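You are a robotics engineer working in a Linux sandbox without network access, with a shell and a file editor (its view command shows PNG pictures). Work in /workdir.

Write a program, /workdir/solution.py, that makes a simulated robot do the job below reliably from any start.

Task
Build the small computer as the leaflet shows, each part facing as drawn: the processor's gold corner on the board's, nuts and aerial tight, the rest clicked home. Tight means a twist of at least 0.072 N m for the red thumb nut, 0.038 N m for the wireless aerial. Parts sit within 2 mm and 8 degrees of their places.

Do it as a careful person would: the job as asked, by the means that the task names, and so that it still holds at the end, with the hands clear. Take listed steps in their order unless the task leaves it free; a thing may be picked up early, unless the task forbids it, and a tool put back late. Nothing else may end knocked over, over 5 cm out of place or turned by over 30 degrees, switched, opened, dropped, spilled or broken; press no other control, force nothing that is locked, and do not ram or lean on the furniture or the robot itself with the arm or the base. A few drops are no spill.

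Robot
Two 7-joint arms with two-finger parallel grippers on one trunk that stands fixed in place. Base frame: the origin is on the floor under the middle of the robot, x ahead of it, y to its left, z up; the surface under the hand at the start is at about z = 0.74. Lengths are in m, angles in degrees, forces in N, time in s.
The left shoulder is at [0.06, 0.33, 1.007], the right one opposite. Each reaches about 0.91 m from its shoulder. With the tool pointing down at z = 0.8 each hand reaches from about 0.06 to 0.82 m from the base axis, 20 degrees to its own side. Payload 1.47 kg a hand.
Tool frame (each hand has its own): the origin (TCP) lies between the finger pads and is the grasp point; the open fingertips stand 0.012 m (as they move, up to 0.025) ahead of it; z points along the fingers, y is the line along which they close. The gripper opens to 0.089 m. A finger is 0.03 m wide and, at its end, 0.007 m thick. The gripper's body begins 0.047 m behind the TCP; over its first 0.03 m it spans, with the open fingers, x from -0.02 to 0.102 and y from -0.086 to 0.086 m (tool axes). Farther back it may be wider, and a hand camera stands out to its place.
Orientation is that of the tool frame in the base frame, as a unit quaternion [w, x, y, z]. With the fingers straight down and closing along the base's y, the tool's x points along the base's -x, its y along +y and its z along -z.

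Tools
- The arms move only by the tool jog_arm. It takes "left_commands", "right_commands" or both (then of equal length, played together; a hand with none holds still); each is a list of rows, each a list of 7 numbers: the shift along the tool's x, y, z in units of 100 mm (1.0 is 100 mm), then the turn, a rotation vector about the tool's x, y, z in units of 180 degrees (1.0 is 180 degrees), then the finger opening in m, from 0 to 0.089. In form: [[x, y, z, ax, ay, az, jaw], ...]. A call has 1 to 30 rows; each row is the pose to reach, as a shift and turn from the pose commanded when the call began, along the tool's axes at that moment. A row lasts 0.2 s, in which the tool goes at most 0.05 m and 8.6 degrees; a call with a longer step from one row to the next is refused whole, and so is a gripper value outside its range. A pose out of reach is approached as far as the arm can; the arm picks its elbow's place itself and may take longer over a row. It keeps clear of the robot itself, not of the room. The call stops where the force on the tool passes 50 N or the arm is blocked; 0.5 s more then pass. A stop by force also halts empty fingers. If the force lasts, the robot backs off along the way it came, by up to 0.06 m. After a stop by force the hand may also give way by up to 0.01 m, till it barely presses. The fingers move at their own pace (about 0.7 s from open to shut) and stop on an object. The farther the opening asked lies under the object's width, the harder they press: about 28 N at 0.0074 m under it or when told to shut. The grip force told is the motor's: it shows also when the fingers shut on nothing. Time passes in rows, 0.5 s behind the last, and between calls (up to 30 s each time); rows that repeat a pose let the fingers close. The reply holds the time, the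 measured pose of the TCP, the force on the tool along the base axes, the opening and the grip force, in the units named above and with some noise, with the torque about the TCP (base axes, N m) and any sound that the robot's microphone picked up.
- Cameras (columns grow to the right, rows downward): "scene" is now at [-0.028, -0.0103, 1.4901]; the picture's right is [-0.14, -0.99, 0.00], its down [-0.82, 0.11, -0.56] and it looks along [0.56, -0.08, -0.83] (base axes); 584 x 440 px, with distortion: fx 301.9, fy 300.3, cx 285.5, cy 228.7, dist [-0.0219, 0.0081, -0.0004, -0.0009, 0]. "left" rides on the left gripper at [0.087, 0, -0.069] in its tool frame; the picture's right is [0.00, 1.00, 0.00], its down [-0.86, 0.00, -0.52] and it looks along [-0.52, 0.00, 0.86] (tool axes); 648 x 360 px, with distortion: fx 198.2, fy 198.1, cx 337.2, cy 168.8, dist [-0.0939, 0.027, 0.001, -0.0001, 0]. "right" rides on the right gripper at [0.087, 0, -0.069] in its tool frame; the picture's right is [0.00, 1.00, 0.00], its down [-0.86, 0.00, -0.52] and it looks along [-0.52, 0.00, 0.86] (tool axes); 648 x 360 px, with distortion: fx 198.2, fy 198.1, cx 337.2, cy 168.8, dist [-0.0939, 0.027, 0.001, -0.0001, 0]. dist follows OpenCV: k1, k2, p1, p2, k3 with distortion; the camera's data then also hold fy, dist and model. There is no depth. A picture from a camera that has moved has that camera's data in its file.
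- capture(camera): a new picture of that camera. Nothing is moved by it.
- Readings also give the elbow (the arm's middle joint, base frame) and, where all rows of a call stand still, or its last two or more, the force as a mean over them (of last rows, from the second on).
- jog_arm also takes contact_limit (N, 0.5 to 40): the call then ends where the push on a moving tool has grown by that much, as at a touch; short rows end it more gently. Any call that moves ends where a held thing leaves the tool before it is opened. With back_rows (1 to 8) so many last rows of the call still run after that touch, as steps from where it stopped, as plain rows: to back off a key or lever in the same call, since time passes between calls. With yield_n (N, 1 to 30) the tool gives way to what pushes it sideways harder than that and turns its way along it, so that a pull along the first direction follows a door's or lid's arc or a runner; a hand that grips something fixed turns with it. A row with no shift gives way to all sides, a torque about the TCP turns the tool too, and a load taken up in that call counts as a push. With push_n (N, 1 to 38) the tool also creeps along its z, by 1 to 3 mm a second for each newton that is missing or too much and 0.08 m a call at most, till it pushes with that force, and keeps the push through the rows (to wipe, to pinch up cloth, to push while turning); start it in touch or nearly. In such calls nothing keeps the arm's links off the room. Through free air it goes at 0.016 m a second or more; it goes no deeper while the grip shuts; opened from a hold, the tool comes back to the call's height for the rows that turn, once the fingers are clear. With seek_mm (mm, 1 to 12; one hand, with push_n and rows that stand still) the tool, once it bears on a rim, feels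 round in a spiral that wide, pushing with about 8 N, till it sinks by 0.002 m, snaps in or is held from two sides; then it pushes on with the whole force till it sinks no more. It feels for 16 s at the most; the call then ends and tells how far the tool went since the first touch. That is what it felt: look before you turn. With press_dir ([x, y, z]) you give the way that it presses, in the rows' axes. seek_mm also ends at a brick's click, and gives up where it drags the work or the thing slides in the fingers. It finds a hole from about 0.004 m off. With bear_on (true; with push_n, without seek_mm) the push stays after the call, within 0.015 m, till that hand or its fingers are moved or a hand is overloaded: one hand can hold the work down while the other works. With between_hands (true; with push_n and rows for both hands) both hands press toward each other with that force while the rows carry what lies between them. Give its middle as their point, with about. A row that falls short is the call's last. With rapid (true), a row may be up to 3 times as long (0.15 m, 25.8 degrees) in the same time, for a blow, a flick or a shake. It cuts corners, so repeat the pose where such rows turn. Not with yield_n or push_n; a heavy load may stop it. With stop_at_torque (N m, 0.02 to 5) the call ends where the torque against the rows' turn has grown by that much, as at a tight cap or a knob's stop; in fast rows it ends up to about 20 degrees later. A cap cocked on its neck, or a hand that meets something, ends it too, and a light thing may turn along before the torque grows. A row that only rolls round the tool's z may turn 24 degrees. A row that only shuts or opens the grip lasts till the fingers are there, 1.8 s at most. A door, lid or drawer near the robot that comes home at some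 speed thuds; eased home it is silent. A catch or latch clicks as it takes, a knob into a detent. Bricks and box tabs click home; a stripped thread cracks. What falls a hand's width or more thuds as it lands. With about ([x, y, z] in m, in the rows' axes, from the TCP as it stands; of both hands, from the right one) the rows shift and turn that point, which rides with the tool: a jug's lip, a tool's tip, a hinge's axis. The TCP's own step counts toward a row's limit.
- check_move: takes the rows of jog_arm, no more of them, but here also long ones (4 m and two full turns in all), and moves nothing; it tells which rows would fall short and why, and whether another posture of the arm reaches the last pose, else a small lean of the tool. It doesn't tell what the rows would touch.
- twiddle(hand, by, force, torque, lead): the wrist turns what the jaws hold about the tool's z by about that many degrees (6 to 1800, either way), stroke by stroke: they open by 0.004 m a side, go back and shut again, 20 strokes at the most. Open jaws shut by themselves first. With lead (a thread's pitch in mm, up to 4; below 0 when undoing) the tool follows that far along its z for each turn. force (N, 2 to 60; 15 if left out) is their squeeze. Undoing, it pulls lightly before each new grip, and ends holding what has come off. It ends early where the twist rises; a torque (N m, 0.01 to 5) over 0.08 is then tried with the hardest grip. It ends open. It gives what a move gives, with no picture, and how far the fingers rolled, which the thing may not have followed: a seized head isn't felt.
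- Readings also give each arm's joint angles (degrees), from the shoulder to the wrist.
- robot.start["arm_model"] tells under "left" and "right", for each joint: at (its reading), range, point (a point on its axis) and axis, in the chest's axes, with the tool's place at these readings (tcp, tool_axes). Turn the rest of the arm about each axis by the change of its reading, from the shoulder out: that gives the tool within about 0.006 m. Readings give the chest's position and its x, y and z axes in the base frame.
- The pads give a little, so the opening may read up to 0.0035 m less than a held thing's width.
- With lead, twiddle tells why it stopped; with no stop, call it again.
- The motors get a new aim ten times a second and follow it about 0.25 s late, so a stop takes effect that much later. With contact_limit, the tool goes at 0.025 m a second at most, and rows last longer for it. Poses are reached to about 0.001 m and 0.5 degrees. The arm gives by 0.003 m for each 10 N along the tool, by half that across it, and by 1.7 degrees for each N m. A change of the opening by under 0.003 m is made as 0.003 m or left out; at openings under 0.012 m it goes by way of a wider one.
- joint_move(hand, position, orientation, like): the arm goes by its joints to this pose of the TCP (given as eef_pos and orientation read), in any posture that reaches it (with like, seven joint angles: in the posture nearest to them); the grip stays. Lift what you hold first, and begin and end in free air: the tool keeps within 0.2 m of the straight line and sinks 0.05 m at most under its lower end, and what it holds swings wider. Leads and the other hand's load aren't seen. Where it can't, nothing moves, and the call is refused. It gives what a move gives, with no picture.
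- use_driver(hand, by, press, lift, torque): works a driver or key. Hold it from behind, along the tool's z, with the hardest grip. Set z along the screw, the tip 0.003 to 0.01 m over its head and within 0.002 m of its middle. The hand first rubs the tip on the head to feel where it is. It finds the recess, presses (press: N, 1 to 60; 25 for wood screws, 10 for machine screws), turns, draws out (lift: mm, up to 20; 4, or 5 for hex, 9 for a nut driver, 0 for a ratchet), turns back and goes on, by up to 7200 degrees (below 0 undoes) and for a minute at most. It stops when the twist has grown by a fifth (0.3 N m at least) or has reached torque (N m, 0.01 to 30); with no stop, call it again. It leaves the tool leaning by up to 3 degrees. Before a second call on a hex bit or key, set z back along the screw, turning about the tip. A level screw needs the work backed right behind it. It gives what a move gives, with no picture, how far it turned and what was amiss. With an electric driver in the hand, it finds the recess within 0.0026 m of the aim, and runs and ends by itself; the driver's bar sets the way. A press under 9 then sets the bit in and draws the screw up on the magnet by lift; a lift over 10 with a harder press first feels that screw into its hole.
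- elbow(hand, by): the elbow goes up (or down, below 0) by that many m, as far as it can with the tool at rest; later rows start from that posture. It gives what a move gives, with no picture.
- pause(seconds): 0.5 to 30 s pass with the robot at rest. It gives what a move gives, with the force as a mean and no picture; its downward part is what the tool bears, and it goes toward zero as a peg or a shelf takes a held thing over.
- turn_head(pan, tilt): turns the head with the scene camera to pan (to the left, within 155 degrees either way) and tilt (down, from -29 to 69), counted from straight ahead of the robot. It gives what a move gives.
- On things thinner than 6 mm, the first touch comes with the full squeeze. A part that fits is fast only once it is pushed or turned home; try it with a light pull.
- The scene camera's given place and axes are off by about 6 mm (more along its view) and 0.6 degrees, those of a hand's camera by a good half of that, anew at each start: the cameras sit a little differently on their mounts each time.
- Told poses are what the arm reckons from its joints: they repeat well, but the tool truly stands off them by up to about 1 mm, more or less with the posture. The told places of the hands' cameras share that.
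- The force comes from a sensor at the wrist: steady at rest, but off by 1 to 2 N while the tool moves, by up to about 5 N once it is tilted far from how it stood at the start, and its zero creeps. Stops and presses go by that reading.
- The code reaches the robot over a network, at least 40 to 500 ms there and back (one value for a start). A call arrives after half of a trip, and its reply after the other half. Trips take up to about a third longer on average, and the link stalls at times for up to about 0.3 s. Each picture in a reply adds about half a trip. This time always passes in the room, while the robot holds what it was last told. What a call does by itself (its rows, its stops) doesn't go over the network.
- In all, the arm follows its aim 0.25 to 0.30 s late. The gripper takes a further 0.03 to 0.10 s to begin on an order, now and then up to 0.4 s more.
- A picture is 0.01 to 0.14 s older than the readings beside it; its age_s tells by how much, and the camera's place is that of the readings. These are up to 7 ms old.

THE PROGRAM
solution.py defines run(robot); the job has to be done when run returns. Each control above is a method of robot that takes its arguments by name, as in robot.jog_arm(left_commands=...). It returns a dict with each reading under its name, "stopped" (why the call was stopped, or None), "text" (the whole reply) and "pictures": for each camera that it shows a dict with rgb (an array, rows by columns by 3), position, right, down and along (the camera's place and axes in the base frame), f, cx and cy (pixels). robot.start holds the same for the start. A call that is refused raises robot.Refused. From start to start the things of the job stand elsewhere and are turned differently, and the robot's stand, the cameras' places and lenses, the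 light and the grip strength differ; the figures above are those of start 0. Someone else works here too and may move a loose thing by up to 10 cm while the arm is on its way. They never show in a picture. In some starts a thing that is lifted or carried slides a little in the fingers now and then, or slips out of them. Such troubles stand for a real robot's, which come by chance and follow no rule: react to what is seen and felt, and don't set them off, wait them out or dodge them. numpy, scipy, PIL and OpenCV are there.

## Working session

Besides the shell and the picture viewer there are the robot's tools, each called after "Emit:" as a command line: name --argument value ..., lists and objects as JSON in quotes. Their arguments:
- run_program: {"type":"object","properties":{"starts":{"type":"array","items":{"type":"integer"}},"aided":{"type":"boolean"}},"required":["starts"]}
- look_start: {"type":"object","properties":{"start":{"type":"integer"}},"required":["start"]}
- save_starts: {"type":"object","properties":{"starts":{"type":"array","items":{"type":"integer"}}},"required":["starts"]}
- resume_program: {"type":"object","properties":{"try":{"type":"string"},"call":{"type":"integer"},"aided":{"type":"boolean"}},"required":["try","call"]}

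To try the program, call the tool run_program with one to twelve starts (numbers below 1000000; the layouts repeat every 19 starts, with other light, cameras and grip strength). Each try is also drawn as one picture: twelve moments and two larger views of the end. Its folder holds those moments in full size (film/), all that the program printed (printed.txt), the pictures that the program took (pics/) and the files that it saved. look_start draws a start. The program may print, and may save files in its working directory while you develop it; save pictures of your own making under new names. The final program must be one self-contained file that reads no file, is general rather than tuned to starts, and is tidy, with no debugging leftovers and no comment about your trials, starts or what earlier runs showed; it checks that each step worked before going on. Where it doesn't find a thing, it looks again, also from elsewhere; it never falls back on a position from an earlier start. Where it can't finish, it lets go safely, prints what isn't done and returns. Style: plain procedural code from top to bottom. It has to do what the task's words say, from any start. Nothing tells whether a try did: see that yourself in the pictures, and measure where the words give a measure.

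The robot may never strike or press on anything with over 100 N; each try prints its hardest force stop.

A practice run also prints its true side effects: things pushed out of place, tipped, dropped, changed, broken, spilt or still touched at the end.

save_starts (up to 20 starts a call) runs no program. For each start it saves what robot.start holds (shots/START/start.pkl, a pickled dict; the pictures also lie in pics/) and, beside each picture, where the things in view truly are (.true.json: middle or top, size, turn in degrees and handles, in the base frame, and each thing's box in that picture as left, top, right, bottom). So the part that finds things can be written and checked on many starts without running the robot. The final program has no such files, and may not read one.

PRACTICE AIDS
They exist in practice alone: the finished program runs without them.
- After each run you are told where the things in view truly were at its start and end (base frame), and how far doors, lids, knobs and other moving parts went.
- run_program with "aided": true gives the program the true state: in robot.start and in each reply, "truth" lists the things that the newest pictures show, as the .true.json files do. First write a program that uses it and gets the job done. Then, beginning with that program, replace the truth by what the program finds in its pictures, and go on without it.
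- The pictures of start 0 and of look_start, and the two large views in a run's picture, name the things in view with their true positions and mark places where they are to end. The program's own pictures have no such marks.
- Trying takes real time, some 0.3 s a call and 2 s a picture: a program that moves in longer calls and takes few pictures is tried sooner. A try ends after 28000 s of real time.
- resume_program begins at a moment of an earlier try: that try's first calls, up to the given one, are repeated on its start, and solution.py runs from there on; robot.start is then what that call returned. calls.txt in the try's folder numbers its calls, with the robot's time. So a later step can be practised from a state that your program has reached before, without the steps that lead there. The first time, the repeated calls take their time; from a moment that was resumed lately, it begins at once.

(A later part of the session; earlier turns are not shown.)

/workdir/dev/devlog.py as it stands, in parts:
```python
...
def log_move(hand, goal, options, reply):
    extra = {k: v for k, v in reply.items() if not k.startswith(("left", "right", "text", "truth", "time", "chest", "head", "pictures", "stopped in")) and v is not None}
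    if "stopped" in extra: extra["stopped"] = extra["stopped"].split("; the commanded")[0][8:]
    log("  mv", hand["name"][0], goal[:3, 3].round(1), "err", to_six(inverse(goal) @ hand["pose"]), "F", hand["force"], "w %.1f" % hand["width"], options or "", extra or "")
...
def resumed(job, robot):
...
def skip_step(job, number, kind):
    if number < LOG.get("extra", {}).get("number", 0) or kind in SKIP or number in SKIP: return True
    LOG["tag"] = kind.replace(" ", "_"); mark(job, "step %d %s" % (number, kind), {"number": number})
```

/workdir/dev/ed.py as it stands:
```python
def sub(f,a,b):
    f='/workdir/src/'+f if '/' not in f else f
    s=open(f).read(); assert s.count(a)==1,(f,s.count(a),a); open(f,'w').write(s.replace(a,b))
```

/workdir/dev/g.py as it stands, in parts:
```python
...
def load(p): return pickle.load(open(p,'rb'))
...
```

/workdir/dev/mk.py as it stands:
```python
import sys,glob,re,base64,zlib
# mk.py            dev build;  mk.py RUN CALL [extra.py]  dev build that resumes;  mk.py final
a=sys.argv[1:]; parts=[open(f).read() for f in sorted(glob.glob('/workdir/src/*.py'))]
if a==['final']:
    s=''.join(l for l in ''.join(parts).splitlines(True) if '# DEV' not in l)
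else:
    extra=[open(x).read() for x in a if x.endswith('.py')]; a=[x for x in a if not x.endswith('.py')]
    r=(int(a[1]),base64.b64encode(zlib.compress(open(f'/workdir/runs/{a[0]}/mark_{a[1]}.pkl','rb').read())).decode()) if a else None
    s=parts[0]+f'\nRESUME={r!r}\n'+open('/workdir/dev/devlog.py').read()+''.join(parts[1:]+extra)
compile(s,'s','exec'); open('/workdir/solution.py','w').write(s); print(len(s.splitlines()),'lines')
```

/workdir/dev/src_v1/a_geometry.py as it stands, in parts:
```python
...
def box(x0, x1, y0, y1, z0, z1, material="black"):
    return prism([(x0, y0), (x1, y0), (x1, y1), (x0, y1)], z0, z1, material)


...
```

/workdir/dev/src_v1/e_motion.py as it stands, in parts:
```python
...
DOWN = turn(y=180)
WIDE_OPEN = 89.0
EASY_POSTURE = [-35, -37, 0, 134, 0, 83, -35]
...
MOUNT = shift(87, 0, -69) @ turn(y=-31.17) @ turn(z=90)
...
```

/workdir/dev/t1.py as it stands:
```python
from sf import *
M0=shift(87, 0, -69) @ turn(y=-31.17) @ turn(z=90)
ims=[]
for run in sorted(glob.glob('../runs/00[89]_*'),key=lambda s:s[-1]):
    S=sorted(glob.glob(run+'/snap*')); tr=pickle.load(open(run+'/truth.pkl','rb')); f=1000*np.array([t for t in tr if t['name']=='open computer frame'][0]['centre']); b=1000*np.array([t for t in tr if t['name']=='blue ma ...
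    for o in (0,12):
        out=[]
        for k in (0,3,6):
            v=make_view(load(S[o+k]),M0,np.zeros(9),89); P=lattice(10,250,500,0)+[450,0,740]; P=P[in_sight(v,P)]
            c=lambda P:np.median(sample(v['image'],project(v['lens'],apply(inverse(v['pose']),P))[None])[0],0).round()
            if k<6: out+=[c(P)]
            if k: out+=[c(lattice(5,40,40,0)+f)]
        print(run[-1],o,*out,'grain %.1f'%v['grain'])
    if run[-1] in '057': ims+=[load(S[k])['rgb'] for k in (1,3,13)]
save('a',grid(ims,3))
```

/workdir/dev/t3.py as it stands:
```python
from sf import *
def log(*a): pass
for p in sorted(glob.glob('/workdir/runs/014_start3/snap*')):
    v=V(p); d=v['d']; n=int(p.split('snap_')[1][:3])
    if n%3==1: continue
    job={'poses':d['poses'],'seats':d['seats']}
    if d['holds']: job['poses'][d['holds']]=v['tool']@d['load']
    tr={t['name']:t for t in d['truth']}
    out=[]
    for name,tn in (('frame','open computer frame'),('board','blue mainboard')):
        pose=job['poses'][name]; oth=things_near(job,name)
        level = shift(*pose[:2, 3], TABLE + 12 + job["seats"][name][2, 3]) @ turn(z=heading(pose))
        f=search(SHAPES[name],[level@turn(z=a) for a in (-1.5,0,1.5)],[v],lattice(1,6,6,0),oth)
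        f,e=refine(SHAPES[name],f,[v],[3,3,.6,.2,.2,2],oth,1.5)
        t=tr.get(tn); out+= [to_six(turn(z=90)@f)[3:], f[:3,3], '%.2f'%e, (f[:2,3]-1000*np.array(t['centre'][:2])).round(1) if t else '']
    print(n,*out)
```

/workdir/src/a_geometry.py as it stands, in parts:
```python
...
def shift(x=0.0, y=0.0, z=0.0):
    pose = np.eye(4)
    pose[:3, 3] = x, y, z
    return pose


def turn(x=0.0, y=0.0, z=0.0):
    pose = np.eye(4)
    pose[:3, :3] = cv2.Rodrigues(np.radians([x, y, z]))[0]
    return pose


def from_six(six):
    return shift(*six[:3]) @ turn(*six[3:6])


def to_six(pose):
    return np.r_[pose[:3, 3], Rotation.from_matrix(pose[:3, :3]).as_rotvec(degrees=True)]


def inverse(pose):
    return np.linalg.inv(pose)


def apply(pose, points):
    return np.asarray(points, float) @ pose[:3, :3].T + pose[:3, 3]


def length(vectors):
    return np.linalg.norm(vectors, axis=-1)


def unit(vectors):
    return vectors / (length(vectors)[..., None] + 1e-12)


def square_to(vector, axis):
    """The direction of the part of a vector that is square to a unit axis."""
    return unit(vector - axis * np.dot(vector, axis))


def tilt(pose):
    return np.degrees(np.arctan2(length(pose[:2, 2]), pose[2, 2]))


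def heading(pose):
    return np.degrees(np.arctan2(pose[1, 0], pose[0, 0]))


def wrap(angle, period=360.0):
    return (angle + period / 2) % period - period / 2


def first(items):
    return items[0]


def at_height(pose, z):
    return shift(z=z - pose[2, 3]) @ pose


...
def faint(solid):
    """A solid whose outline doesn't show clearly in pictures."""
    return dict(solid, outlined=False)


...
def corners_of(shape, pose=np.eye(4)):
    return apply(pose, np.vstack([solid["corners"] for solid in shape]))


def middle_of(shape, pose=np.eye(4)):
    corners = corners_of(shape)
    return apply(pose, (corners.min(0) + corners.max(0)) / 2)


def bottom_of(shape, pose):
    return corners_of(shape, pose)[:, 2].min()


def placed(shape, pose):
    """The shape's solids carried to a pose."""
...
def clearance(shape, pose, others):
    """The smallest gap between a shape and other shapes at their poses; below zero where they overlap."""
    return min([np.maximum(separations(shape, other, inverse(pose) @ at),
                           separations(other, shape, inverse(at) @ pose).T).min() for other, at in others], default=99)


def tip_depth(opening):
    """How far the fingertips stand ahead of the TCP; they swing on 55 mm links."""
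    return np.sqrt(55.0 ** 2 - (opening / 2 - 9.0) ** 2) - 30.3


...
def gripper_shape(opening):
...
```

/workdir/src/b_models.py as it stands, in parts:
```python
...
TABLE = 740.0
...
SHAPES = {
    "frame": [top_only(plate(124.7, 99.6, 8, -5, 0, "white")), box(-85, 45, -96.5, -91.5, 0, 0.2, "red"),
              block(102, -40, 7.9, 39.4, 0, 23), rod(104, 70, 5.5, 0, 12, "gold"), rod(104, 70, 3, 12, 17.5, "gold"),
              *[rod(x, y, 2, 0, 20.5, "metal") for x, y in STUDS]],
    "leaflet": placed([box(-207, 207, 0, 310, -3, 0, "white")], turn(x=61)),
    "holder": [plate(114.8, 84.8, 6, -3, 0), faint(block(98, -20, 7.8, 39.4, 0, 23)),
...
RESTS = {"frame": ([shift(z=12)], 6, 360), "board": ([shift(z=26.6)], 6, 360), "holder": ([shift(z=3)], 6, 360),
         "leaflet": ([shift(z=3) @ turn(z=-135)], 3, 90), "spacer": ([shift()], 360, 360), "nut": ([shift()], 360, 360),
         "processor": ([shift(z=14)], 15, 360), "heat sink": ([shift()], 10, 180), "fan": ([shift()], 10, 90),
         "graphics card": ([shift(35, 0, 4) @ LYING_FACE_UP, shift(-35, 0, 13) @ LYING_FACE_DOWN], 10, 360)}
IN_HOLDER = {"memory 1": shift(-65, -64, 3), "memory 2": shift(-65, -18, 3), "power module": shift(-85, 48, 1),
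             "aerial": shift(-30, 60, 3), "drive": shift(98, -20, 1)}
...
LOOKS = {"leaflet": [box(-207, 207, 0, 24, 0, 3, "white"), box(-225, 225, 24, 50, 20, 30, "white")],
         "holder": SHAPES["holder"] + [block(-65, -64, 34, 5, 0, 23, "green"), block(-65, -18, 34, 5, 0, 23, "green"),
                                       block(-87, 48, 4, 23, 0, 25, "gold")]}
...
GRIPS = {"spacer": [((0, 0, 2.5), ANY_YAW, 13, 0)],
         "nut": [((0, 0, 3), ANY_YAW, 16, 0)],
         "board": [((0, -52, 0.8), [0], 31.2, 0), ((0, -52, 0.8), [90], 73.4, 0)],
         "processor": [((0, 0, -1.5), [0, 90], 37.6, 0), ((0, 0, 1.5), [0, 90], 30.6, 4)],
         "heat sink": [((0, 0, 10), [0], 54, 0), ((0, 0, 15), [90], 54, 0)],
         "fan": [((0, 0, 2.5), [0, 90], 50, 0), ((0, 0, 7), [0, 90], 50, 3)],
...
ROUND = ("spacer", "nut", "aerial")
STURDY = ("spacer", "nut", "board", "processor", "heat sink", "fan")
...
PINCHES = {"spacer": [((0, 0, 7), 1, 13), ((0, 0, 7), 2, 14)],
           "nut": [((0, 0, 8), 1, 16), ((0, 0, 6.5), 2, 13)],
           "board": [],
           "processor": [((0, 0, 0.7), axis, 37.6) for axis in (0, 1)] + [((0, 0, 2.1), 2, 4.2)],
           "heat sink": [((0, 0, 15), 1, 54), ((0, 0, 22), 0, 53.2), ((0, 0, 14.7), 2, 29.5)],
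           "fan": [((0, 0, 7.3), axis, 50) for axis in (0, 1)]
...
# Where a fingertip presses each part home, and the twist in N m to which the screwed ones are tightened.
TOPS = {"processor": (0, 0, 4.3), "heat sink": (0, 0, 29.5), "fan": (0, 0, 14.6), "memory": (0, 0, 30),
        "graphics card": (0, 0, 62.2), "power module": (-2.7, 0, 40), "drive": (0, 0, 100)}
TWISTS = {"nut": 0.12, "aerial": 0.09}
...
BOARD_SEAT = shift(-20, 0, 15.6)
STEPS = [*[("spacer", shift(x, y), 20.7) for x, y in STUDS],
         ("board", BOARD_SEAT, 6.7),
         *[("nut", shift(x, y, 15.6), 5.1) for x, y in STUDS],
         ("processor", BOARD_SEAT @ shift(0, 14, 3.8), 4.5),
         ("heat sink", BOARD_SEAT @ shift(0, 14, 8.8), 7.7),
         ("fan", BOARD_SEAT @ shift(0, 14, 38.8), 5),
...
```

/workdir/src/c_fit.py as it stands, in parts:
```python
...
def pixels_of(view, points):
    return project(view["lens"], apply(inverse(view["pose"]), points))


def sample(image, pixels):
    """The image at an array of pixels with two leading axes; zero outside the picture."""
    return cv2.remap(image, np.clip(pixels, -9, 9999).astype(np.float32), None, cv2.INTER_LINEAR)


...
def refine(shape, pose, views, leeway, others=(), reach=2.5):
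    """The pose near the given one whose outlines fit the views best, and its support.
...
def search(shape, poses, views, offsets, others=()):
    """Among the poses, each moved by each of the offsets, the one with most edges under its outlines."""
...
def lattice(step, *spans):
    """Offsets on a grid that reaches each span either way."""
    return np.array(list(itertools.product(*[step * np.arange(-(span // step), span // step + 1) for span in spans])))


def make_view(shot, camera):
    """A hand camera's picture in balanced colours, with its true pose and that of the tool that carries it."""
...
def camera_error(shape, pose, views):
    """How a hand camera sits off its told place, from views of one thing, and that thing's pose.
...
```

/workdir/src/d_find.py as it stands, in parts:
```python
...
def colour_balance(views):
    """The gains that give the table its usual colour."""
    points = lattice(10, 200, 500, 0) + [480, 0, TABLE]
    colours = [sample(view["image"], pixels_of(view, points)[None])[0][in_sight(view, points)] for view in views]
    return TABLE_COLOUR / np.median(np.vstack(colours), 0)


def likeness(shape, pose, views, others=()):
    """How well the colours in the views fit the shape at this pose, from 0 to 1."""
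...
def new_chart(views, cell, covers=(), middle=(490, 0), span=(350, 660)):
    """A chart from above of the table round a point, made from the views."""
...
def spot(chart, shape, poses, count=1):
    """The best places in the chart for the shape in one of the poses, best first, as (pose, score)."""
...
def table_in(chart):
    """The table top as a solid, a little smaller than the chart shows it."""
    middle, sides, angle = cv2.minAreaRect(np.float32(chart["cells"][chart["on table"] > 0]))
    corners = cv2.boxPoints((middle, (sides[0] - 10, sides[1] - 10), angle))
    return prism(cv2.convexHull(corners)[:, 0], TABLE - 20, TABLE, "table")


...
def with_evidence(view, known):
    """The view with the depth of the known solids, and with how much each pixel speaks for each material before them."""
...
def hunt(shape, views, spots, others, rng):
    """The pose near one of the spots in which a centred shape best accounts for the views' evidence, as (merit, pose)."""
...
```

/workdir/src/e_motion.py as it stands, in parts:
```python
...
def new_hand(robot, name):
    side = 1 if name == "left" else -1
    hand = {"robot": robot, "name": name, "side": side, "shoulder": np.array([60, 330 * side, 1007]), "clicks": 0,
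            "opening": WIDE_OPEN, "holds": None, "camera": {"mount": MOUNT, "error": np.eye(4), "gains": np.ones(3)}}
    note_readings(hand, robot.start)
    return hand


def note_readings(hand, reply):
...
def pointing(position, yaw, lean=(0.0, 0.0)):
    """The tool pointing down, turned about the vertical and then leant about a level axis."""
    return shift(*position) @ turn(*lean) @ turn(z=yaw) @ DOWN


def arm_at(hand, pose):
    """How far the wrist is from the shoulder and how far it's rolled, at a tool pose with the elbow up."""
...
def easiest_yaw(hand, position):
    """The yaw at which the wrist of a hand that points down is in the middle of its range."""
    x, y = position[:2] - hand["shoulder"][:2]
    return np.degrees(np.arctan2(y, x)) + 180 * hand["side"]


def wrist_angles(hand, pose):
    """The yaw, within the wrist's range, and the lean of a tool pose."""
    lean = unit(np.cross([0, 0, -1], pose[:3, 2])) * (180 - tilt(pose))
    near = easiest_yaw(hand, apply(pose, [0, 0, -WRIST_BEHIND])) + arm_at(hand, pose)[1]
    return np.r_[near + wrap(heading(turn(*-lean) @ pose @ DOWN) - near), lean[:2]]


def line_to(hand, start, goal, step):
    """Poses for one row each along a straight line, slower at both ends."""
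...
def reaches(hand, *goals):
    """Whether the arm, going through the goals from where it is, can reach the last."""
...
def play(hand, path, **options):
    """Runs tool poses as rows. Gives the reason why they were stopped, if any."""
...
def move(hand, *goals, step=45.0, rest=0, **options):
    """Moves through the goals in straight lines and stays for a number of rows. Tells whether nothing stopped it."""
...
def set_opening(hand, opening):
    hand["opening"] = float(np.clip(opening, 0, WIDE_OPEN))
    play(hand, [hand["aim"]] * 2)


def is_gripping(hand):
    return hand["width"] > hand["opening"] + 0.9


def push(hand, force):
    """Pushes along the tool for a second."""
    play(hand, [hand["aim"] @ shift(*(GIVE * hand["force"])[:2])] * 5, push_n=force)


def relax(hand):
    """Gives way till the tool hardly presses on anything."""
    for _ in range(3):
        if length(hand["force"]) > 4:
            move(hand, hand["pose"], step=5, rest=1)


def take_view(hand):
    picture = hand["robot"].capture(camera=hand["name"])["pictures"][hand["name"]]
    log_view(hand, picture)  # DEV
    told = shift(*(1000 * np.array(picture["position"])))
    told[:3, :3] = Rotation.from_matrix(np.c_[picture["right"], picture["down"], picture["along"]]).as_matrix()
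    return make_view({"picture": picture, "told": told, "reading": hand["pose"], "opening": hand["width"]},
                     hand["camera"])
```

```bash
cd /workdir && cat > src/f_world.py <<'EOF'


# ---------------------------------------------------------------- going about among the things on the table

CAMERA_AND_WRIST = [box(20, 110, -17, 17, -130, -56), box(-60, 60, -60, 60, -310, -160)]


def kind_of(name):
    return name.rstrip(" 1234")


def shape_of(name):
    return SHAPES[kind_of(name)]


def things_but(job, *names):
    """The shapes and poses of all known things but the named ones."""
    return [(shape_of(name), pose) for name, pose in job["poses"].items() if name not in names]


def things_round(job, name, pose, distance=130):
    """The other things that lie near a part at a pose."""
    return [thing for thing in things_but(job, name) if clearance(shape_of(name)[:1], pose, [thing]) < distance]


def forget(job, name):
    job["last seen"][name] = middle_of(shape_of(name), job["poses"].pop(name))
    job["rides on"].pop(name, None)


def other_hand(job, hand):
    return job["hands"][hand is job["hands"][0]]


def hand_shape(hand, opening):
    """The gripper with its camera and what it holds, in the tool's frame."""
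    if hand["holds"]:
        return gripper_shape(hand["width"]) + CAMERA_AND_WRIST + placed(shape_of(hand["holds"]), hand["load"])
    return gripper_shape(opening) + gripper_shape(hand["width"]) + CAMERA_AND_WRIST


def still_holds(job, hand):
    """Notes where the hand's load is, or where it was lost."""
    name = hand["holds"]
    if name:
        job["poses"][name] = hand["pose"] @ hand["load"]
        if not is_gripping(hand):
            log("LOST", name)  # DEV
            hand["holds"] = None
            forget(job, name)
    return hand["holds"] is not None


def crossing(job, hand, goal, opening):
    """The poses over the hand and over the goal between which it can cross, as low as the things on the way allow."""
    shape, others = hand_shape(hand, opening), things_but(job, hand["holds"], other_hand(job, hand)["holds"])
    way = [hand["aim"], *line_to(hand, hand["aim"], goal, 25)]
    height = TABLE + 50 + max(pose[2, 3] - bottom_of(shape, pose) for pose in way)
    room = min(18, clearance(shape, way[0], others) - 2, clearance(shape, way[-1], others) - 2)
    for pose in way:
        while height < TABLE + 400 and clearance(shape, at_height(pose, height), others) < max(room, 8):
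            height += 15
    return [at_height(pose, max(height, pose[2, 3])) for pose in (way[0], goal)]


def travel(job, hand, goal, opening=WIDE_OPEN):
    """Goes up, across and down to the goal; an empty hand opens on the way. Tells whether it got there."""
    start, end = crossing(job, hand, goal, opening)
    arrived = start[2, 3] < hand["aim"][2, 3] + 1 or move(hand, start)
    if not hand["holds"]:
        hand["opening"] = min(opening, WIDE_OPEN)
    arrived = arrived and move(hand, end, step=25 if hand["holds"] else 45, rest=1)
    if length((hand["pose"] - end)[:2, 3]) < 30 and end[2, 3] > goal[2, 3] and (is_gripping(hand) or not hand["holds"]):
        arrived = move(hand, goal, step=15, rest=1, contact_limit=8)
    still_holds(job, hand)
    return arrived


def twisted(hand):
    """Whether the upper arm or the forearm has rolled far from its easy posture."""
    return abs(hand["joints"][2]) > 40 or abs(hand["joints"][4]) > 220 - tilt(hand["pose"])


def park(job, hand):
    """Takes the hand out of the way and untwists its arm."""
    goal = pointing([300, 500 * hand["side"], TABLE + 320], 180 * hand["side"])
    if length((hand["pose"] - goal)[:3, 3]) > 20:
        travel(job, hand, goal)
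    if twisted(hand) and hand["pose"][2, 3] > TABLE + 280:
        orientation = np.roll(Rotation.from_matrix(goal[:3, :3]).as_quat(), 1)
        with contextlib.suppress(hand["robot"].Refused):
            note_readings(hand, hand["robot"].joint_move(hand=hand["name"], position=(goal[:3, 3] / 1000).tolist(),
                                                         orientation=orientation.tolist(), like=EASY_POSTURE))
        log("untwisted", hand["joints"])  # DEV


def make_ready(job, hand):
    park(job, other_hand(job, hand))
    if twisted(hand) and not hand["holds"]:
        park(job, hand)


def survey(job, hand, offset):
    """Views that look nearly straight down on the hand's half of the table."""
    make_ready(job, hand)
    views = []
    for x, y in [(330, 360), (560, 360), (560, 100), (330, 100)]:
        place = [x + offset, hand["side"] * (y + 2 * offset), TABLE + 310]
        travel(job, hand, pointing(place, 90 * hand["side"]) @ turn(y=20))
        views.append(take_view(hand))
    return views


def views_round(job, place, height):
    """Views of a place from four sides, with the nearer tool at a height over the table, or higher where it's tight."""
    hand = job["hands"][int(place[1] < 0)]
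    make_ready(job, hand)
    out = (place - hand["shoulder"])[:2]
    point = np.r_[hand["shoulder"][:2] + unit(out) * np.clip(length(out), 240, 640), TABLE + height]
    shape, others, views = hand_shape(hand, WIDE_OPEN), things_but(job), []
    yaws = easiest_yaw(hand, point) + np.array([-135, -45, 45, 135])
    for yaw in yaws[::-1] if wrist_angles(hand, hand["pose"])[0] > yaws.mean() else yaws:
        tool = pointing(point, yaw)
        while clearance(shape, tool, others) < 30:
            tool = shift(z=10) @ tool
        travel(job, hand, tool)
        views.append(take_view(hand))
    return views


# ---------------------------------------------------------------- keeping track of the things

LOOSE = ["processor", "graphics card", "fan", "heat sink", *[f"{kind} {n}" for kind in ("nut", "spacer") for n in "1234"]]
PARTS = [*LOOSE, *IN_HOLDER, "board"]

# The merits from which a part counts as surely found, and as probably found.
SURE, PROBABLE = 2.2, 1.1


def resting_poses(kind):
    rests, step, span = RESTS[kind]
    return [shift(z=TABLE) @ turn(z=yaw) @ rest for rest in rests for yaw in range(0, span, step)]


def fit_loose(job, name, views, span):
    """Fits a thing that lies within a span of its noted pose to the views. Tells whether it is there."""
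    kind, pose = kind_of(name), job["poses"][name]
    others, middle = things_round(job, name, pose), shift(*middle_of(SHAPES[kind], pose))
    shape = placed(SHAPES[kind], inverse(middle) @ pose)
    spins = kind in ROUND and not 10 < tilt(pose) < 170
    turns = [0] if spins or span < 3 else range(-6, 7, 3)
    propped = kind == "graphics card" or (kind in ("heat sink", "fan") and clearance(SHAPES[kind], pose, others) < 1)
    rise, lean = (3, 4) if propped and name not in job["last seen"] else (0.4, 0.1)
    found = search(shape, [middle @ turn(z=yaw) for yaw in turns], views, lattice(1, span, span, 0), others)
    found, edges = refine(shape, found, views, [3, 3, rise, lean, lean, 0.01 if spins else 4], others, 1.5)
    colours = likeness(shape, found, views, others)
    log("fit", name, to_six(inverse(middle) @ found), "edges %.2f colours %.2f" % (edges, colours))  # DEV
    if edges + colours > 0.9:
        job["poses"][name] = found @ inverse(middle) @ pose
    return edges + colours > 0.9


def nearest_views(views, pose, count):
    return sorted(views, key=lambda view: length((view["pose"] - pose)[:2, 3]))[:count]


def find_fixtures(job, views):
    """Notes the table, the leaflet, the board on its stand and the holder with its parts."""
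    chart = new_chart(views, 6)
    job["table"] = table_in(chart)
    for name in ("leaflet", "board", "holder"):
        pose, score = spot(chart, LOOKS.get(name, SHAPES[name]), resting_poses(name))[0]
        if name not in job["poses"] and score > 0.5:
            job["poses"][name] = pose
            if name != "leaflet":
                fit_loose(job, name, nearest_views(views, pose, 4), 7)
            riders = {"leaflet": {}, "board": {"stand": np.eye(4)}, "holder": IN_HOLDER}[name]
            job["poses"].update({rider: job["poses"][name] @ place for rider, place in riders.items()})
            job["rides on"].update(dict.fromkeys(riders if name == "holder" else (), name))


def find_loose(job, views):
    """Notes those of the loose parts that aren't known and that the views show in their usual rest."""
    for kind, names in itertools.groupby([name for name in LOOSE if name not in job["poses"]], kind_of):
        candidates = spot(new_chart(views, 3, things_but(job, "holder")), SHAPES[kind], resting_poses(kind), 8)
        log("spot", kind, [(pose[:2, 3].round().tolist(), round(float(score), 2)) for pose, score in candidates])  # DEV
        for name in names:
            while name not in job["poses"] and candidates and candidates[0][1] > 0.45:
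                job["poses"][name] = pose = candidates.pop(0)[0]
                if not fit_loose(job, name, nearest_views(views, pose, 3), 5):
                    del job["poses"][name]
    if "processor" in job["poses"]:
        job["poses"].setdefault("pedestal", job["poses"]["processor"])


def calibrate(job, hand):
    """Learns how the hand's camera truly sits, from views all round the frame."""
    park(job, other_hand(job, hand))
    middle, views = job["poses"]["frame"][:3, 3], []
    for yaw, lean, height in [(-120, 0, 120), (-60, 25, 150), (0, 0, 100), (60, 25, 150), (120, 0, 75)]:
        yaw = easiest_yaw(hand, middle) + yaw * hand["side"]
        travel(job, hand, pointing(middle + [0, 0, height], yaw) @ turn(y=lean))
        views.append(take_view(hand))
    mount = MOUNT @ from_six(np.median([to_six(inverse(view["reading"] @ MOUNT) @ view["told"]) for view in views], 0))
    error, pose, edges = camera_error(SHAPES["frame"], job["poses"]["frame"], views)
    log("calibrated", hand["name"], to_six(error), to_six(pose), edges, mount[:3, 3])  # DEV
    if edges > 0.7:
        hand["camera"].update(error=error, mount=mount)
        job["poses"]["frame"] = pose
    return edges > 0.7


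def take_stock(job, offset):
    """Looks over the table, calibrates both hand cameras and notes where things are. Tells whether that worked."""
    surveys = [survey(job, hand, offset) for hand in job["hands"]]

    def best_views():
        return [make_view(view, hand["camera"]) for hand, views in zip(job["hands"], surveys) for view in views]
    for hand, views in zip(job["hands"], surveys):
        hand["camera"]["gains"] = hand["camera"]["gains"] * colour_balance(views)
    frame, score = spot(new_chart(best_views(), 6), SHAPES["frame"], resting_poses("frame"))[0]
    log("frame", to_six(frame), score)  # DEV
    job["poses"], job["rides on"] = {"frame": frame}, {}
    if score < 0.4 or not all(calibrate(job, hand) for hand in job["hands"][::-1]):
        return False
    find_fixtures(job, best_views())
    find_loose(job, best_views())
    return "board" in job["poses"] and "holder" in job["poses"]


def group_of(job, base):
    """The frame or the holder with the parts that ride on it."""
    return [base, *[name for name, under in job["rides on"].items() if under == base]]


def shape_of_group(job, names):
    back = inverse(job["poses"][names[0]])
    return [solid for name in names for solid in placed(shape_of(name), back @ job["poses"][name])]


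def carry_group(job, base, motion):
    for name in group_of(job, base):
        job["poses"][name] = motion @ job["poses"][name]


def fit_group(job, base, views):
    """Fits the frame or the holder, with what rides on it, to the views. Tells whether it is there."""
    names, pose = group_of(job, base), job["poses"][base]
    fitted = [name for name in names if base == "holder" or name in ("frame", "board")]
    shape = shape_of_group(job, fitted)
    others = [thing for thing in things_but(job, *fitted) if clearance(shape[:1], pose, [thing]) < 150]
    level = shift(*pose[:2, 3], TABLE) @ turn(z=heading(pose)) @ RESTS[base][0][0]
    found = search(shape, [level @ turn(z=yaw) for yaw in range(-4, 5, 2)], views, lattice(1, 10, 10, 0), others)
    found, edges = refine(shape, found, views, [3, 3, 0.6, 0.2, 0.2, 2], others, 1.5)
    log("group", base, to_six(inverse(level) @ found), "edges %.2f" % edges)  # DEV
    if edges > 0.5:
        carry_group(job, base, found @ inverse(pose))
    return edges > 0.5


def find_group_again(job, base):
    """Looks for the frame or the holder round its noted place. Tells whether it was found."""
    pose = job["poses"][base]
    views = views_round(job, pose[:3, 3], 200)
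    if fit_group(job, base, views):
        return True
    chart = new_chart(views, 6, middle=pose[:2, 3], span=(300, 300))
    motion = spot(chart, shape_of_group(job, group_of(job, base)), resting_poses(base))[0][0] @ inverse(pose)
    carry_group(job, base, motion)
    if fit_group(job, base, views):
        return True
    carry_group(job, base, inverse(motion))
    return False


def sightings(job, name, views, place, spans):
    """Where the views may show a part within each span round a place, as (merit, pose), best first."""
    rng, others, centring = job["chance"], things_but(job), shift(*-middle_of(shape_of(name)))
    known = [job["table"], *[dict(solid, material="any") if thing == "leaflet" else solid
                             for thing, pose in job["poses"].items() for solid in placed(shape_of(thing), pose)]]
    views, found = [with_evidence(view, known) for view in views], []
    for span in spans:
        spots = rng.uniform([-span, -span, 0], [span, span, 1], (100000 + span ** 2, 3))
        spots = np.c_[spots[:, :2] + place[:2], TABLE + 110 * spots[:, 2] ** 1.5]
        for _, pose in found if span > 100 else ():
            spots = spots[length(spots - middle_of(shape_of(name), pose)) > 40]
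        merit, pose = hunt(placed(shape_of(name), centring), views, spots, others, rng)
        log("sighted", name, span, "%.2f" % merit, pose[:3, 3], "tilt %.0f" % tilt(pose))  # DEV
        found.append((merit, pose @ centring))
        if merit > SURE:
            break
    return sorted(found, key=first, reverse=True)


def look_closely(job, name, place):
    """The best sighting of a part near a place, from views that keep clear of it however it stands."""
    height = 45 + (50 if name == "board" else np.ptp(corners_of(shape_of(name)), axis=0).max())
    for _ in range(2):
        merit, pose = sightings(job, name, views_round(job, place, height), place, (25, 50, 100))[0]
        if merit < PROBABLE or length((middle_of(shape_of(name), pose) - place)[:2]) < 30:
            break
        place = middle_of(shape_of(name), pose)
    return merit, pose


def places_to_look(job, name):
    """Where a part may be: where it was last seen, then what wide views show round there, then anywhere."""
    if name in job["last seen"]:
        place = job["last seen"][name]
        yield place
        for merit, pose in sightings(job, name, views_round(job, place, 200), place, (130, 250, 250)):
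            if merit > PROBABLE:
                yield middle_of(shape_of(name), pose)
    views = [view for hand in job["hands"] for view in survey(job, hand, job["chance"].uniform(-20, 30))]
    for merit, pose in sightings(job, name, views, job["table"]["middle"], (650, 650, 650)):
        if merit > PROBABLE:
            yield middle_of(shape_of(name), pose)


def settled(name, pose):
    """A sighted pose, with a spacer's ends swapped if need be, set level on the table where it nearly is."""
    shape = shape_of(name)
    middle = shift(*middle_of(shape))
    if kind_of(name) == "spacer" and tilt(pose) > 90:
        pose = pose @ middle @ turn(x=180) @ inverse(middle)
    if tilt(pose) < 3 and bottom_of(shape, pose) < TABLE + 1.5:
        pose = shift(*middle_of(shape, pose)) @ turn(z=heading(pose)) @ inverse(middle)
    gap = bottom_of(shape, pose) - TABLE
    return shift(z=-gap) @ pose if gap < 1.5 else pose


def look_again(job, name):
    """Looks for a part whose place isn't known. Tells whether it was found."""
    found = [(PROBABLE, None)]
    for place in places_to_look(job, name):
        found.append(look_closely(job, name, place))
        if found[-1][0] > SURE:
            break
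    _, pose = max(found, key=first)
    if pose is not None:
        job["poses"][name], job["last seen"][name] = settled(name, pose), middle_of(shape_of(name), pose)
    return pose is not None
EOF
cat > src/g_pick.py <<'EOF'


# ---------------------------------------------------------------- choosing grips

# A grip holds the tool's pose in the part's frame, the width of the part there and how shaky the hold is.
# Costs have no unit: 1 is a slight awkwardness, and HOPELESS is not worth a try.
HOPELESS = 80
FINGER_ROOMS = (5.0, 2.2)


def fitting_grips(kind):
    """The grips with which a part is fitted."""
    return [{"tool": pointing(tips, yaw + flip) @ shift(slide, 0, -tip_depth(width)), "width": width,
             "shaky": shaky + abs(slide) / 3, "fits": True}
            for tips, yaws, width, shaky in GRIPS[kind] for yaw in yaws for flip in (0, 180)
            for slide in ((0, -9, 9) if kind == "spacer" else (0,))]


def pinch_lines(kind, pose):
    """The places where a part can be pinched along a nearly level line, as upright tool poses with the widths."""
    level = np.degrees(np.arctan2(pose[2, 1], pose[2, 0]))
    for (point, axis, width), flip in itertools.product(PINCHES[kind], (1, -1)):
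        for spin in level + np.arange(0, 180, 30) if kind in ROUND and axis < 2 else [0]:
            across = flip * (pose @ turn(z=spin))[:3, axis]
            if abs(across[2]) < (0.3 if kind in ROUND else 0.72):
                upright, sideways = shift(*apply(pose, point)), unit(np.cross([0, 0, 1], across))
                upright[:3, :3] = np.c_[sideways, across, np.cross(sideways, across)]
                yield upright, width


def pinching_grips(kind, pose, others):
    """Other grips for a part as it lies, each as deep as what is under the part allows."""
    for (upright, width), lean, slide in itertools.product(pinch_lines(kind, pose), (0, -12, 12, -25, 25, -40, 40), (0, -9, 9, -12, 12)):
        fingers = gripper_shape(width + 2)
        for depth in (7, 5.5, 4.3, 3, 1.7):
            tool = upright @ turn(y=lean) @ shift(slide, 0, depth - tip_depth(width))
            if bottom_of(fingers, tool) > TABLE + depth / 5 - 0.2 and clearance(fingers, tool, [(SHAPES[kind], pose), *others]) > 0.3:
                shaky = (abs(slide) / 8) ** 3 + 9 / depth
                yield {"tool": inverse(pose) @ tool, "width": width, "shaky": shaky, "fits": False}
                break


def reach_cost(hand, tool):
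    """How awkward a tool pose is for the arm."""
    stretch, roll = arm_at(hand, tool)
    return (abs(roll) / 100 + max(abs(roll) - 145, 0) + (180 - tilt(tool)) / 15 + max(stretch - 490, 150 - stretch, 0) / 25
            + max(stretch - 630, 125 - stretch, 0) / 2)


@functools.lru_cache(maxsize=64)
def open_hand(width, room):
    """All that a hand takes up while it shuts on a width from some room on either side."""
    return gripper_shape(min(width + 2 * room, WIDE_OPEN)) + gripper_shape(width)[2::5] + CAMERA_AND_WRIST


def crowding(tool, width, others):
    """How awkwardly close the open hand comes to the table and other things, and the best room for its fingers."""
    costs = []
    for room in FINGER_ROOMS:
        shape = open_hand(width, room)
        gaps = [clearance(shape, tool, [thing]) for thing in others]
        cost = sum(max(12 - gap, 0) / 3 + 5 * max(1.5 - gap, 0) + 15 * max(-gap, 0) for gap in gaps)
        costs.append((cost + 20 * max(TABLE - bottom_of(shape, tool), 0) + FINGER_ROOMS[0] - room, room))
        if min(gaps, default=9) > 1.5:
            break
    return min(costs)


def cheapest(options, rest):
    """Among (cost, option) pairs, the cheapest as completed by a slow function that adds the rest of the cost."""
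    best = (HOPELESS, None)
    for cost, option in sorted(options, key=first):
        if cost < best[0]:
            more, completed = rest(option, best[0] - cost)
            best = min(best, (cost + more, completed), key=first)
    return best


def seat_turns(name):
    return range(0, 360, 20) if kind_of(name) in ROUND else (0, 180) if name == "heat sink" else (0,)


def fitting_costs(job, name, seat, grip):
    """For each hand, how awkward it is to fit the part with this grip."""
    seated = job["poses"]["frame"] @ seat
    tools = [seated @ turn(z=yaw) @ grip["tool"] for yaw in seat_turns(name)]
    tight = 0 if kind_of(name) in ROUND else crowding(shift(z=5) @ tools[0], grip["width"] - 3, things_round(job, name, seated))[0]
    return [min(tight, 25) + min(reach_cost(hand, tool) for tool in tools) for hand in job["hands"]]


def setting_down(name, grip):
    """How little is gained by setting a part down from this grip, and the tool's lean with which it's done best."""
    kind, options = kind_of(name), []
    for lean in range(-70, 71, 5):
        tool = DOWN @ turn(y=lean)
        part = tool @ inverse(grip["tool"])
        fall = max(bottom_of(SHAPES[kind], part) - bottom_of(open_hand(grip["width"], 4), tool) + 0.5, 0)
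        askew = abs(wrap(tilt(part), 180 if kind == "spacer" else 360))
        options.append((abs(lean) / 15 + 3 * fall + (8 + askew / 8 + 10 * (askew > 25) if kind in STURDY else 35), lean))
    return min(options)


def meeting_pose(giver, held, taken, place):
    """The pose of a part that changes hands, in which each tool leans in from its own side."""
    left = unit(giver["side"] * (taken[:3, 2] - held[:3, 2]) + 1e-6)
    up = square_to(-held[:3, 2] - taken[:3, 2] - 0.05 * held[:3, 0], left)
    pose = shift(*place)
    pose[:3, :3] = np.cross(left, up), left, up
    return pose @ shift(*-(held + taken)[:3, 3] / 2)


def handing_over(job, giver, grip, takings, limit):
    """How awkward it is to pass a part from a grip to the best of the other hand's (cost, grip) pairs, and that grip."""
    def reach(taken):
        meeting = meeting_pose(giver, grip["tool"], taken["tool"], (430, 0, TABLE + 150))
        return reach_cost(giver, meeting @ grip["tool"]) + reach_cost(other_hand(job, giver), meeting @ taken["tool"])

    def tightness(taken, _):
        high = shift(z=2 * TABLE)
        return crowding(high @ taken["tool"], taken["width"], [(open_hand(grip["width"], 4), high @ grip["tool"])])[0], taken
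    options = [(cost + taken["shaky"] + reach(taken), taken) for cost, taken in takings]
    return cheapest([option for option in options if option[0] < limit], tightness)


def plan_pick(job, name, seat):
    """The best way to take a part, if there is one: the hand, its grip and opening, and what comes next."""
    kind, pose = kind_of(name), job["poses"][name]
    others, fittings = things_round(job, name, pose, 220), fitting_grips(kind)
    costs = np.array([fitting_costs(job, name, seat, grip) for grip in fittings]).T

    def options(grips, costs):
        for hand, hand_costs in zip(job["hands"], costs):
            for grip, cost in zip(grips, hand_costs):
                tool = pose @ grip["tool"]
                failures = sum(np.exp(-length(to_six(inverse(tool) @ tried)) / 12) for by, tried in job["failed"] if by == hand["name"])
                way = length(to_six(inverse(hand["pose"]) @ tool)) / 400
                yield cost + grip["shaky"] + reach_cost(hand, tool) + 15 * failures + way, {"hand": hand, "grip": grip}

    def rest(plan, limit):
        hand, grip = plan["hand"], plan["grip"]
        cost, room = crowding(pose @ grip["tool"], grip["width"], others)
        more, next_grip = 0, None
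        if not grip["fits"] and cost < limit:
            more = setting_down(name, grip)[0]
            if kind not in ("spacer", "nut"):
                takings = zip(costs[int(hand is job["hands"][0])], fittings)
                more, next_grip = min((more, None), handing_over(job, hand, grip, takings, min(more, limit - cost + 8)), key=first)
            more -= 8
        return cost + more, dict(plan, opening=grip["width"] + 2 * room, next_grip=next_grip)
    best = cheapest(options(fittings, costs), rest)
    if best[0] > 14 + costs.min():
        grips = list(pinching_grips(kind, pose, things_round(job, name, pose, 20)))
        best = min(best, cheapest(options(grips, np.full((2, len(grips)), 8 + costs.min())), rest), key=first)
    if best[1]: log("plan", name, best[1]["hand"]["name"], "cost %.1f" % best[0], best[1]["grip"]["width"], best[1]["opening"], wrist_angles(best[1]["hand"], pose @ best[1]["grip"]["tool"]), best[1]["grip"]["tool"][:3, 3], "fits" if best[1]["grip"]["fits"] else "handover" if best[1]["next_grip"] else "set down")  # DEV
    return best[1]


# ---------------------------------------------------------------- picking up and putting down


def turn_fan_as_drawn(job, view):
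    """Notes which of its four sides the fan turns where, by its seven blades."""
    angles = np.radians(np.arange(0, 360, 3))
    ring = np.vstack([np.c_[radius * np.cos(angles), radius * np.sin(angles), 0 * angles + 11] for radius in (14, 17)])
    colour = sample(view["image"], pixels_of(view, apply(job["poses"]["fan"], ring))[None])[0]
    phase = np.degrees(np.angle((colour[:, 2] - colour[:, 0]) @ np.exp(7j * np.tile(angles, 2)))) / 7
    yaw = min((0, 90, 180, 270), key=lambda yaw: abs(wrap(phase - yaw - 1.3, 360 / 7)))
    log("fan phase", phase, yaw, wrap(phase - yaw - 1.3, 360 / 7))  # DEV
    job["poses"]["fan"] = job["poses"]["fan"] @ turn(z=yaw)


def hover_over(job, name, grip):
    """The tool pose short of a grip from which the camera sees the part before the fingers."""
    depth = tip_depth(grip["width"]) - bottom_of(shape_of(name), inverse(grip["tool"]))
    return job["poses"][name] @ grip["tool"] @ shift(z=-depth - 22)


def close_on(job, hand, name, grip):
    """Moves from the hover onto the part and shuts the fingers, or else draws back. Tells whether they hold it."""
    goal, hover, opening = job["poses"][name] @ grip["tool"], hover_over(job, name, grip), hand["opening"]
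    move(hand, hover @ shift(z=12), goal, step=5, rest=1, contact_limit=5)
    miss = to_six(inverse(hand["pose"]) @ goal)
    if length(miss) < 2.5:
        set_opening(hand, grip["width"] - 12)
        log("closed", name, hand["width"], grip["width"], miss, hand["force"])  # DEV
        if max(grip["width"] - 4, 0.9) < hand["width"] < grip["width"] + 2:
            hand.update(holds=name, load=from_six(miss * [1, 0, 1, 0, 1, 0]) @ inverse(grip["tool"]), held_width=hand["width"])
            job["rides on"].pop(name, None)
            return True
        set_opening(hand, max(opening, hand["width"] + 4))
    log("MISSED", name, miss)  # DEV
    job["failed"].append((hand["name"], goal))
    move(hand, hand["aim"] @ shift(z=-length((hover - hand["aim"])[:3, 3])), step=10)
    return False


def look_before_taking(job, hand, name):
    """Corrects a part's pose by a view from the hover. Tells whether the part is there."""
    view = take_view(hand)
    if name in job["rides on"]:
        return fit_group(job, "holder", [view])
    seen = fit_loose(job, name, [view], 6)
    if seen and name == "fan" and tilt(job["poses"][name]) < 30:
        turn_fan_as_drawn(job, view)
    return seen


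def take_hold(job, name, seat):
    """Goes to a part whose place is noted, looks at it closely and grips it. Gives the plan by which it did, if any."""
    for _ in range(8):
        plan, before = plan_pick(job, name, seat), job["poses"][name]
        if not plan:
            break
        hand, hover, goal = plan["hand"], hover_over(job, name, plan["grip"]), before @ plan["grip"]["tool"]
        make_ready(job, hand)
        if not reaches(hand, *crossing(job, hand, hover, plan["opening"]), hover, goal):
            job["failed"] += [(hand["name"], goal @ turn(z=roll)) for roll in range(0, 360, 15)]
            continue
        travel(job, hand, hover, plan["opening"])
        if not look_before_taking(job, hand, name) and name != job["just found"]:
            if name in job["rides on"] and find_group_again(job, "holder"):
                job["just found"] = name
                continue
            break
        change = to_six(inverse(goal) @ job["poses"][name] @ plan["grip"]["tool"])
        if length(change[:3]) < 4 and length(change[3:]) < 10:
            if close_on(job, hand, name, plan["grip"]):
                return plan
            break
    forget(job, name)
    return None


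def lift(job, hand):
    """Raises the held part. Tells whether it came along."""
    move(hand, shift(z=30) @ hand["aim"], step=10)
    return still_holds(job, hand)


def let_go(job, hand, rise):
    """Opens the fingers and draws back."""
    relax(hand)
    hand["holds"] = None
    set_opening(hand, hand["held_width"] + 8)
    move(hand, hand["aim"] @ shift(z=-rise), step=15, rest=1)


def put_down(job, hand):
    """Sets the held part down on a clear part of the table, as upright as the grip allows."""
    name, table = hand["holds"], job["table"]
    shape, others = shape_of(name), things_but(job, name)
    _, lean = setting_down(name, {"tool": inverse(hand["load"]), "width": hand["held_width"]})
    options = []
    for yaw in range(0, 360, 30):
        tool = pointing([0, 0, 0], yaw) @ turn(y=lean)
        tool = shift(*-middle_of(shape, tool @ hand["load"])[:2], -bottom_of(shape, tool @ hand["load"])) @ tool
        for place in lattice(30, 240, 540, 0) + [480, 0, TABLE]:
            goal = shift(*place) @ tool
            to_edge = (table["limits"] - corners_of(shape[:1], goal @ hand["load"]) @ table["normals"].T)[:, :4].min()
            reach = reach_cost(hand, goal) + reach_cost(hand, pointing(place, easiest_yaw(hand, place)))
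            options.append((reach + max(70 - to_edge, 0) / 4 + length(to_six(inverse(hand["pose"]) @ goal)) / 150, goal))

    def tightness(goal, limit):
        gap = clearance(shape[:1], goal @ hand["load"], others)
        cost = max(45 - gap, 0) / 5 + 3 * max(8 - gap, 0)
        return cost + (crowding(goal, hand["held_width"], others)[0] if cost < limit else 0), goal
    for _ in range(6):
        cost, goal = cheapest(options, tightness)
        if goal is None or reaches(hand, *crossing(job, hand, goal, 0), goal):
            break
        options = [option for option in options if length(to_six(inverse(goal) @ option[1])) > 70]
    if goal is None:
        goal = shift(z=TABLE - bottom_of(shape, job["poses"][name])) @ hand["pose"]
    log("put down", name, "cost %.1f" % cost, goal[:3, 3], wrist_angles(hand, goal))  # DEV
    travel(job, hand, shift(z=12) @ goal)
    if hand["holds"]:
        move(hand, shift(z=-4) @ goal, step=2, contact_limit=2.5)
    if still_holds(job, hand):
        let_go(job, hand, 45)
        forget(job, name)


def check_load(job, hand, view):
    """Corrects how the held part sits in the fingers, where the view shows that it has slid."""
    name = hand["holds"]
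    pads = view["tool"] @ shift(z=tip_depth(hand["width"]) - 8)
    shape = placed(shape_of(name), inverse(pads) @ view["tool"] @ hand["load"])
    large = name == "board" or (name == "graphics card" and hand["width"] > 20)
    leeway = [2, 1, 2, 2, 3, 1] if name == "board" else [1.5, 0.3, 1.5, 0.3, 2, 0.3]
    found, edges = refine(shape, pads, [view], leeway)
    far = search(shape, [pads @ turn(y=pitch) for pitch in range(-12, 13, 4)], [view], lattice(1, 6, 0, 7) @ pads[:3, :3].T)
    far, far_edges = refine(shape, far, [view], leeway, reach=1.5)
    log("load", name, to_six(inverse(pads) @ found), "edges %.2f" % edges, to_six(inverse(pads) @ far), "edges %.2f" % far_edges, hand["width"])  # DEV
    if far_edges > edges + 0.15:
        found = far
    slip = to_six(inverse(pads) @ found)
    if large or length(slip[:3]) > 1.6 or length(slip[3:]) > 3:
        hand["load"] = inverse(view["tool"]) @ found @ inverse(pads) @ view["tool"] @ hand["load"]
    job["poses"][name] = view["tool"] @ hand["load"]


def take_from(job, giver, taker, grip):
    """Grips the part that the other hand holds out. Tells whether that worked."""
    name = giver["holds"]
    check_load(job, giver, take_view(giver))
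    travel(job, taker, hover_over(job, name, grip), grip["width"] + 15)
    if not still_holds(job, giver):
        return False
    view, pose = take_view(taker), job["poses"][name]
    gripper = [solid if k % 5 == 2 else faint(solid) for k, solid in enumerate(gripper_shape(giver["width"]))]
    shape = shape_of(name) + placed(gripper, inverse(giver["load"]))
    found, edges = refine(shape, search(shape, [pose], [view], lattice(1, 3, 3, 3)), [view], [2, 2, 2, 0.4, 0.4, 0.4])
    log("meeting", to_six(inverse(pose) @ found), edges)  # DEV
    job["poses"][name] = found
    return close_on(job, taker, name, grip)


def change_hands(job, giver, grip):
    """Passes the held part to the other hand over a clear place. Gives that hand if it holds the part."""
    name, taker = giver["holds"], other_hand(job, giver)
    held, taken, others = inverse(giver["load"]), grip["tool"], things_but(job, name)

    def tightness(pose, _):
        room = clearance(shape_of(name), at_height(pose, TABLE), others)
        return (max(80 - room, 0) / 20 + crowding(shift(z=-40) @ pose @ held, giver["held_width"], others)[0]
                + crowding(shift(z=-40) @ pose @ taken, grip["width"], others)[0]), pose
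    meetings = [meeting_pose(giver, held, taken, place) for place in lattice(60, 120, 240, 60) + [430, 0, TABLE + 190]]
    _, meeting = cheapest([(reach_cost(giver, pose @ held) + reach_cost(taker, pose @ taken) + (pose[2, 3] - TABLE) / 30, pose)
                           for pose in meetings], tightness)
    if meeting is None or not travel(job, giver, meeting @ held):
        return None
    if not any(giver["holds"] and take_from(job, giver, taker, grip) for _ in range(2)):
        move(taker, taker["aim"] @ shift(z=-60))
        park(job, taker)
        return None
    let_go(job, giver, 70)
    park(job, giver)
    return taker if still_holds(job, taker) else None
EOF
cat > src/h_job.py <<'EOF'


# ---------------------------------------------------------------- fitting

PROBES = [(1.6, 0), (-1.6, 0), (0, 1.6), (0, -1.6), (3.2, 0), (-3.2, 0), (1.6, 1.6), (1.6, -1.6), (-1.6, 1.6), (-1.6, -1.6)]


def off_seat(job, name, seat):
    """How far a part is from its seat: sideways, upward and in its turn."""
    off = inverse(job["poses"]["frame"] @ seat) @ job["poses"][name]
    yaw = min(abs(wrap(heading(off) - yaw)) for yaw in seat_turns(name)) * (kind_of(name) not in ROUND)
    return length(off[:2, 3]), off[2, 3], max(tilt(off), yaw)


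def is_seated(job, name, seat):
    aside, above, turned = off_seat(job, name, seat)
    return aside < 1.8 and abs(above) < 1.5 and turned < (1.2 if name == "board" else 4)


def note_seated(job, name, seat):
    job["poses"][name], job["rides on"][name] = job["poses"]["frame"] @ seat, "frame"


def bring_over(job, hand, seat, entry):
    """Carries the held part to just over its seat. Gives the tool's pose with the part seated, if it got there."""
    name = hand["holds"]

    def tool_at(yaw):
        return job["poses"]["frame"] @ seat @ turn(z=yaw) @ inverse(hand["load"])

    def cost(yaw):
        tool = tool_at(yaw)
        tight = crowding(shift(z=4) @ tool, hand["held_width"], things_round(job, name, tool))[0]
        if kind_of(name) in TWISTS:
            return tight + reach_cost(hand, tool) + abs(arm_at(hand, tool @ turn(z=100))[1]) / 20
        return tight + reach_cost(hand, tool) - tool[:2, 0] @ (tool - job["poses"]["frame"])[:2, 3] / 100
    yaw = min(seat_turns(name), key=cost)
    travel(job, hand, shift(z=entry + 14) @ tool_at(yaw))
    if not hand["holds"]:
        return None
    view = take_view(hand)
    check_load(job, hand, view)
    job["frame lost"] = not fit_group(job, "frame", [view])
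    return None if job["frame lost"] else tool_at(yaw)


def height_over(hand, tool):
    return hand["pose"][2, 3] - tool[2, 3]


def lower_onto(hand, tool, entry):
    """Brings the held part down on its seat from just above, till it bears on something."""
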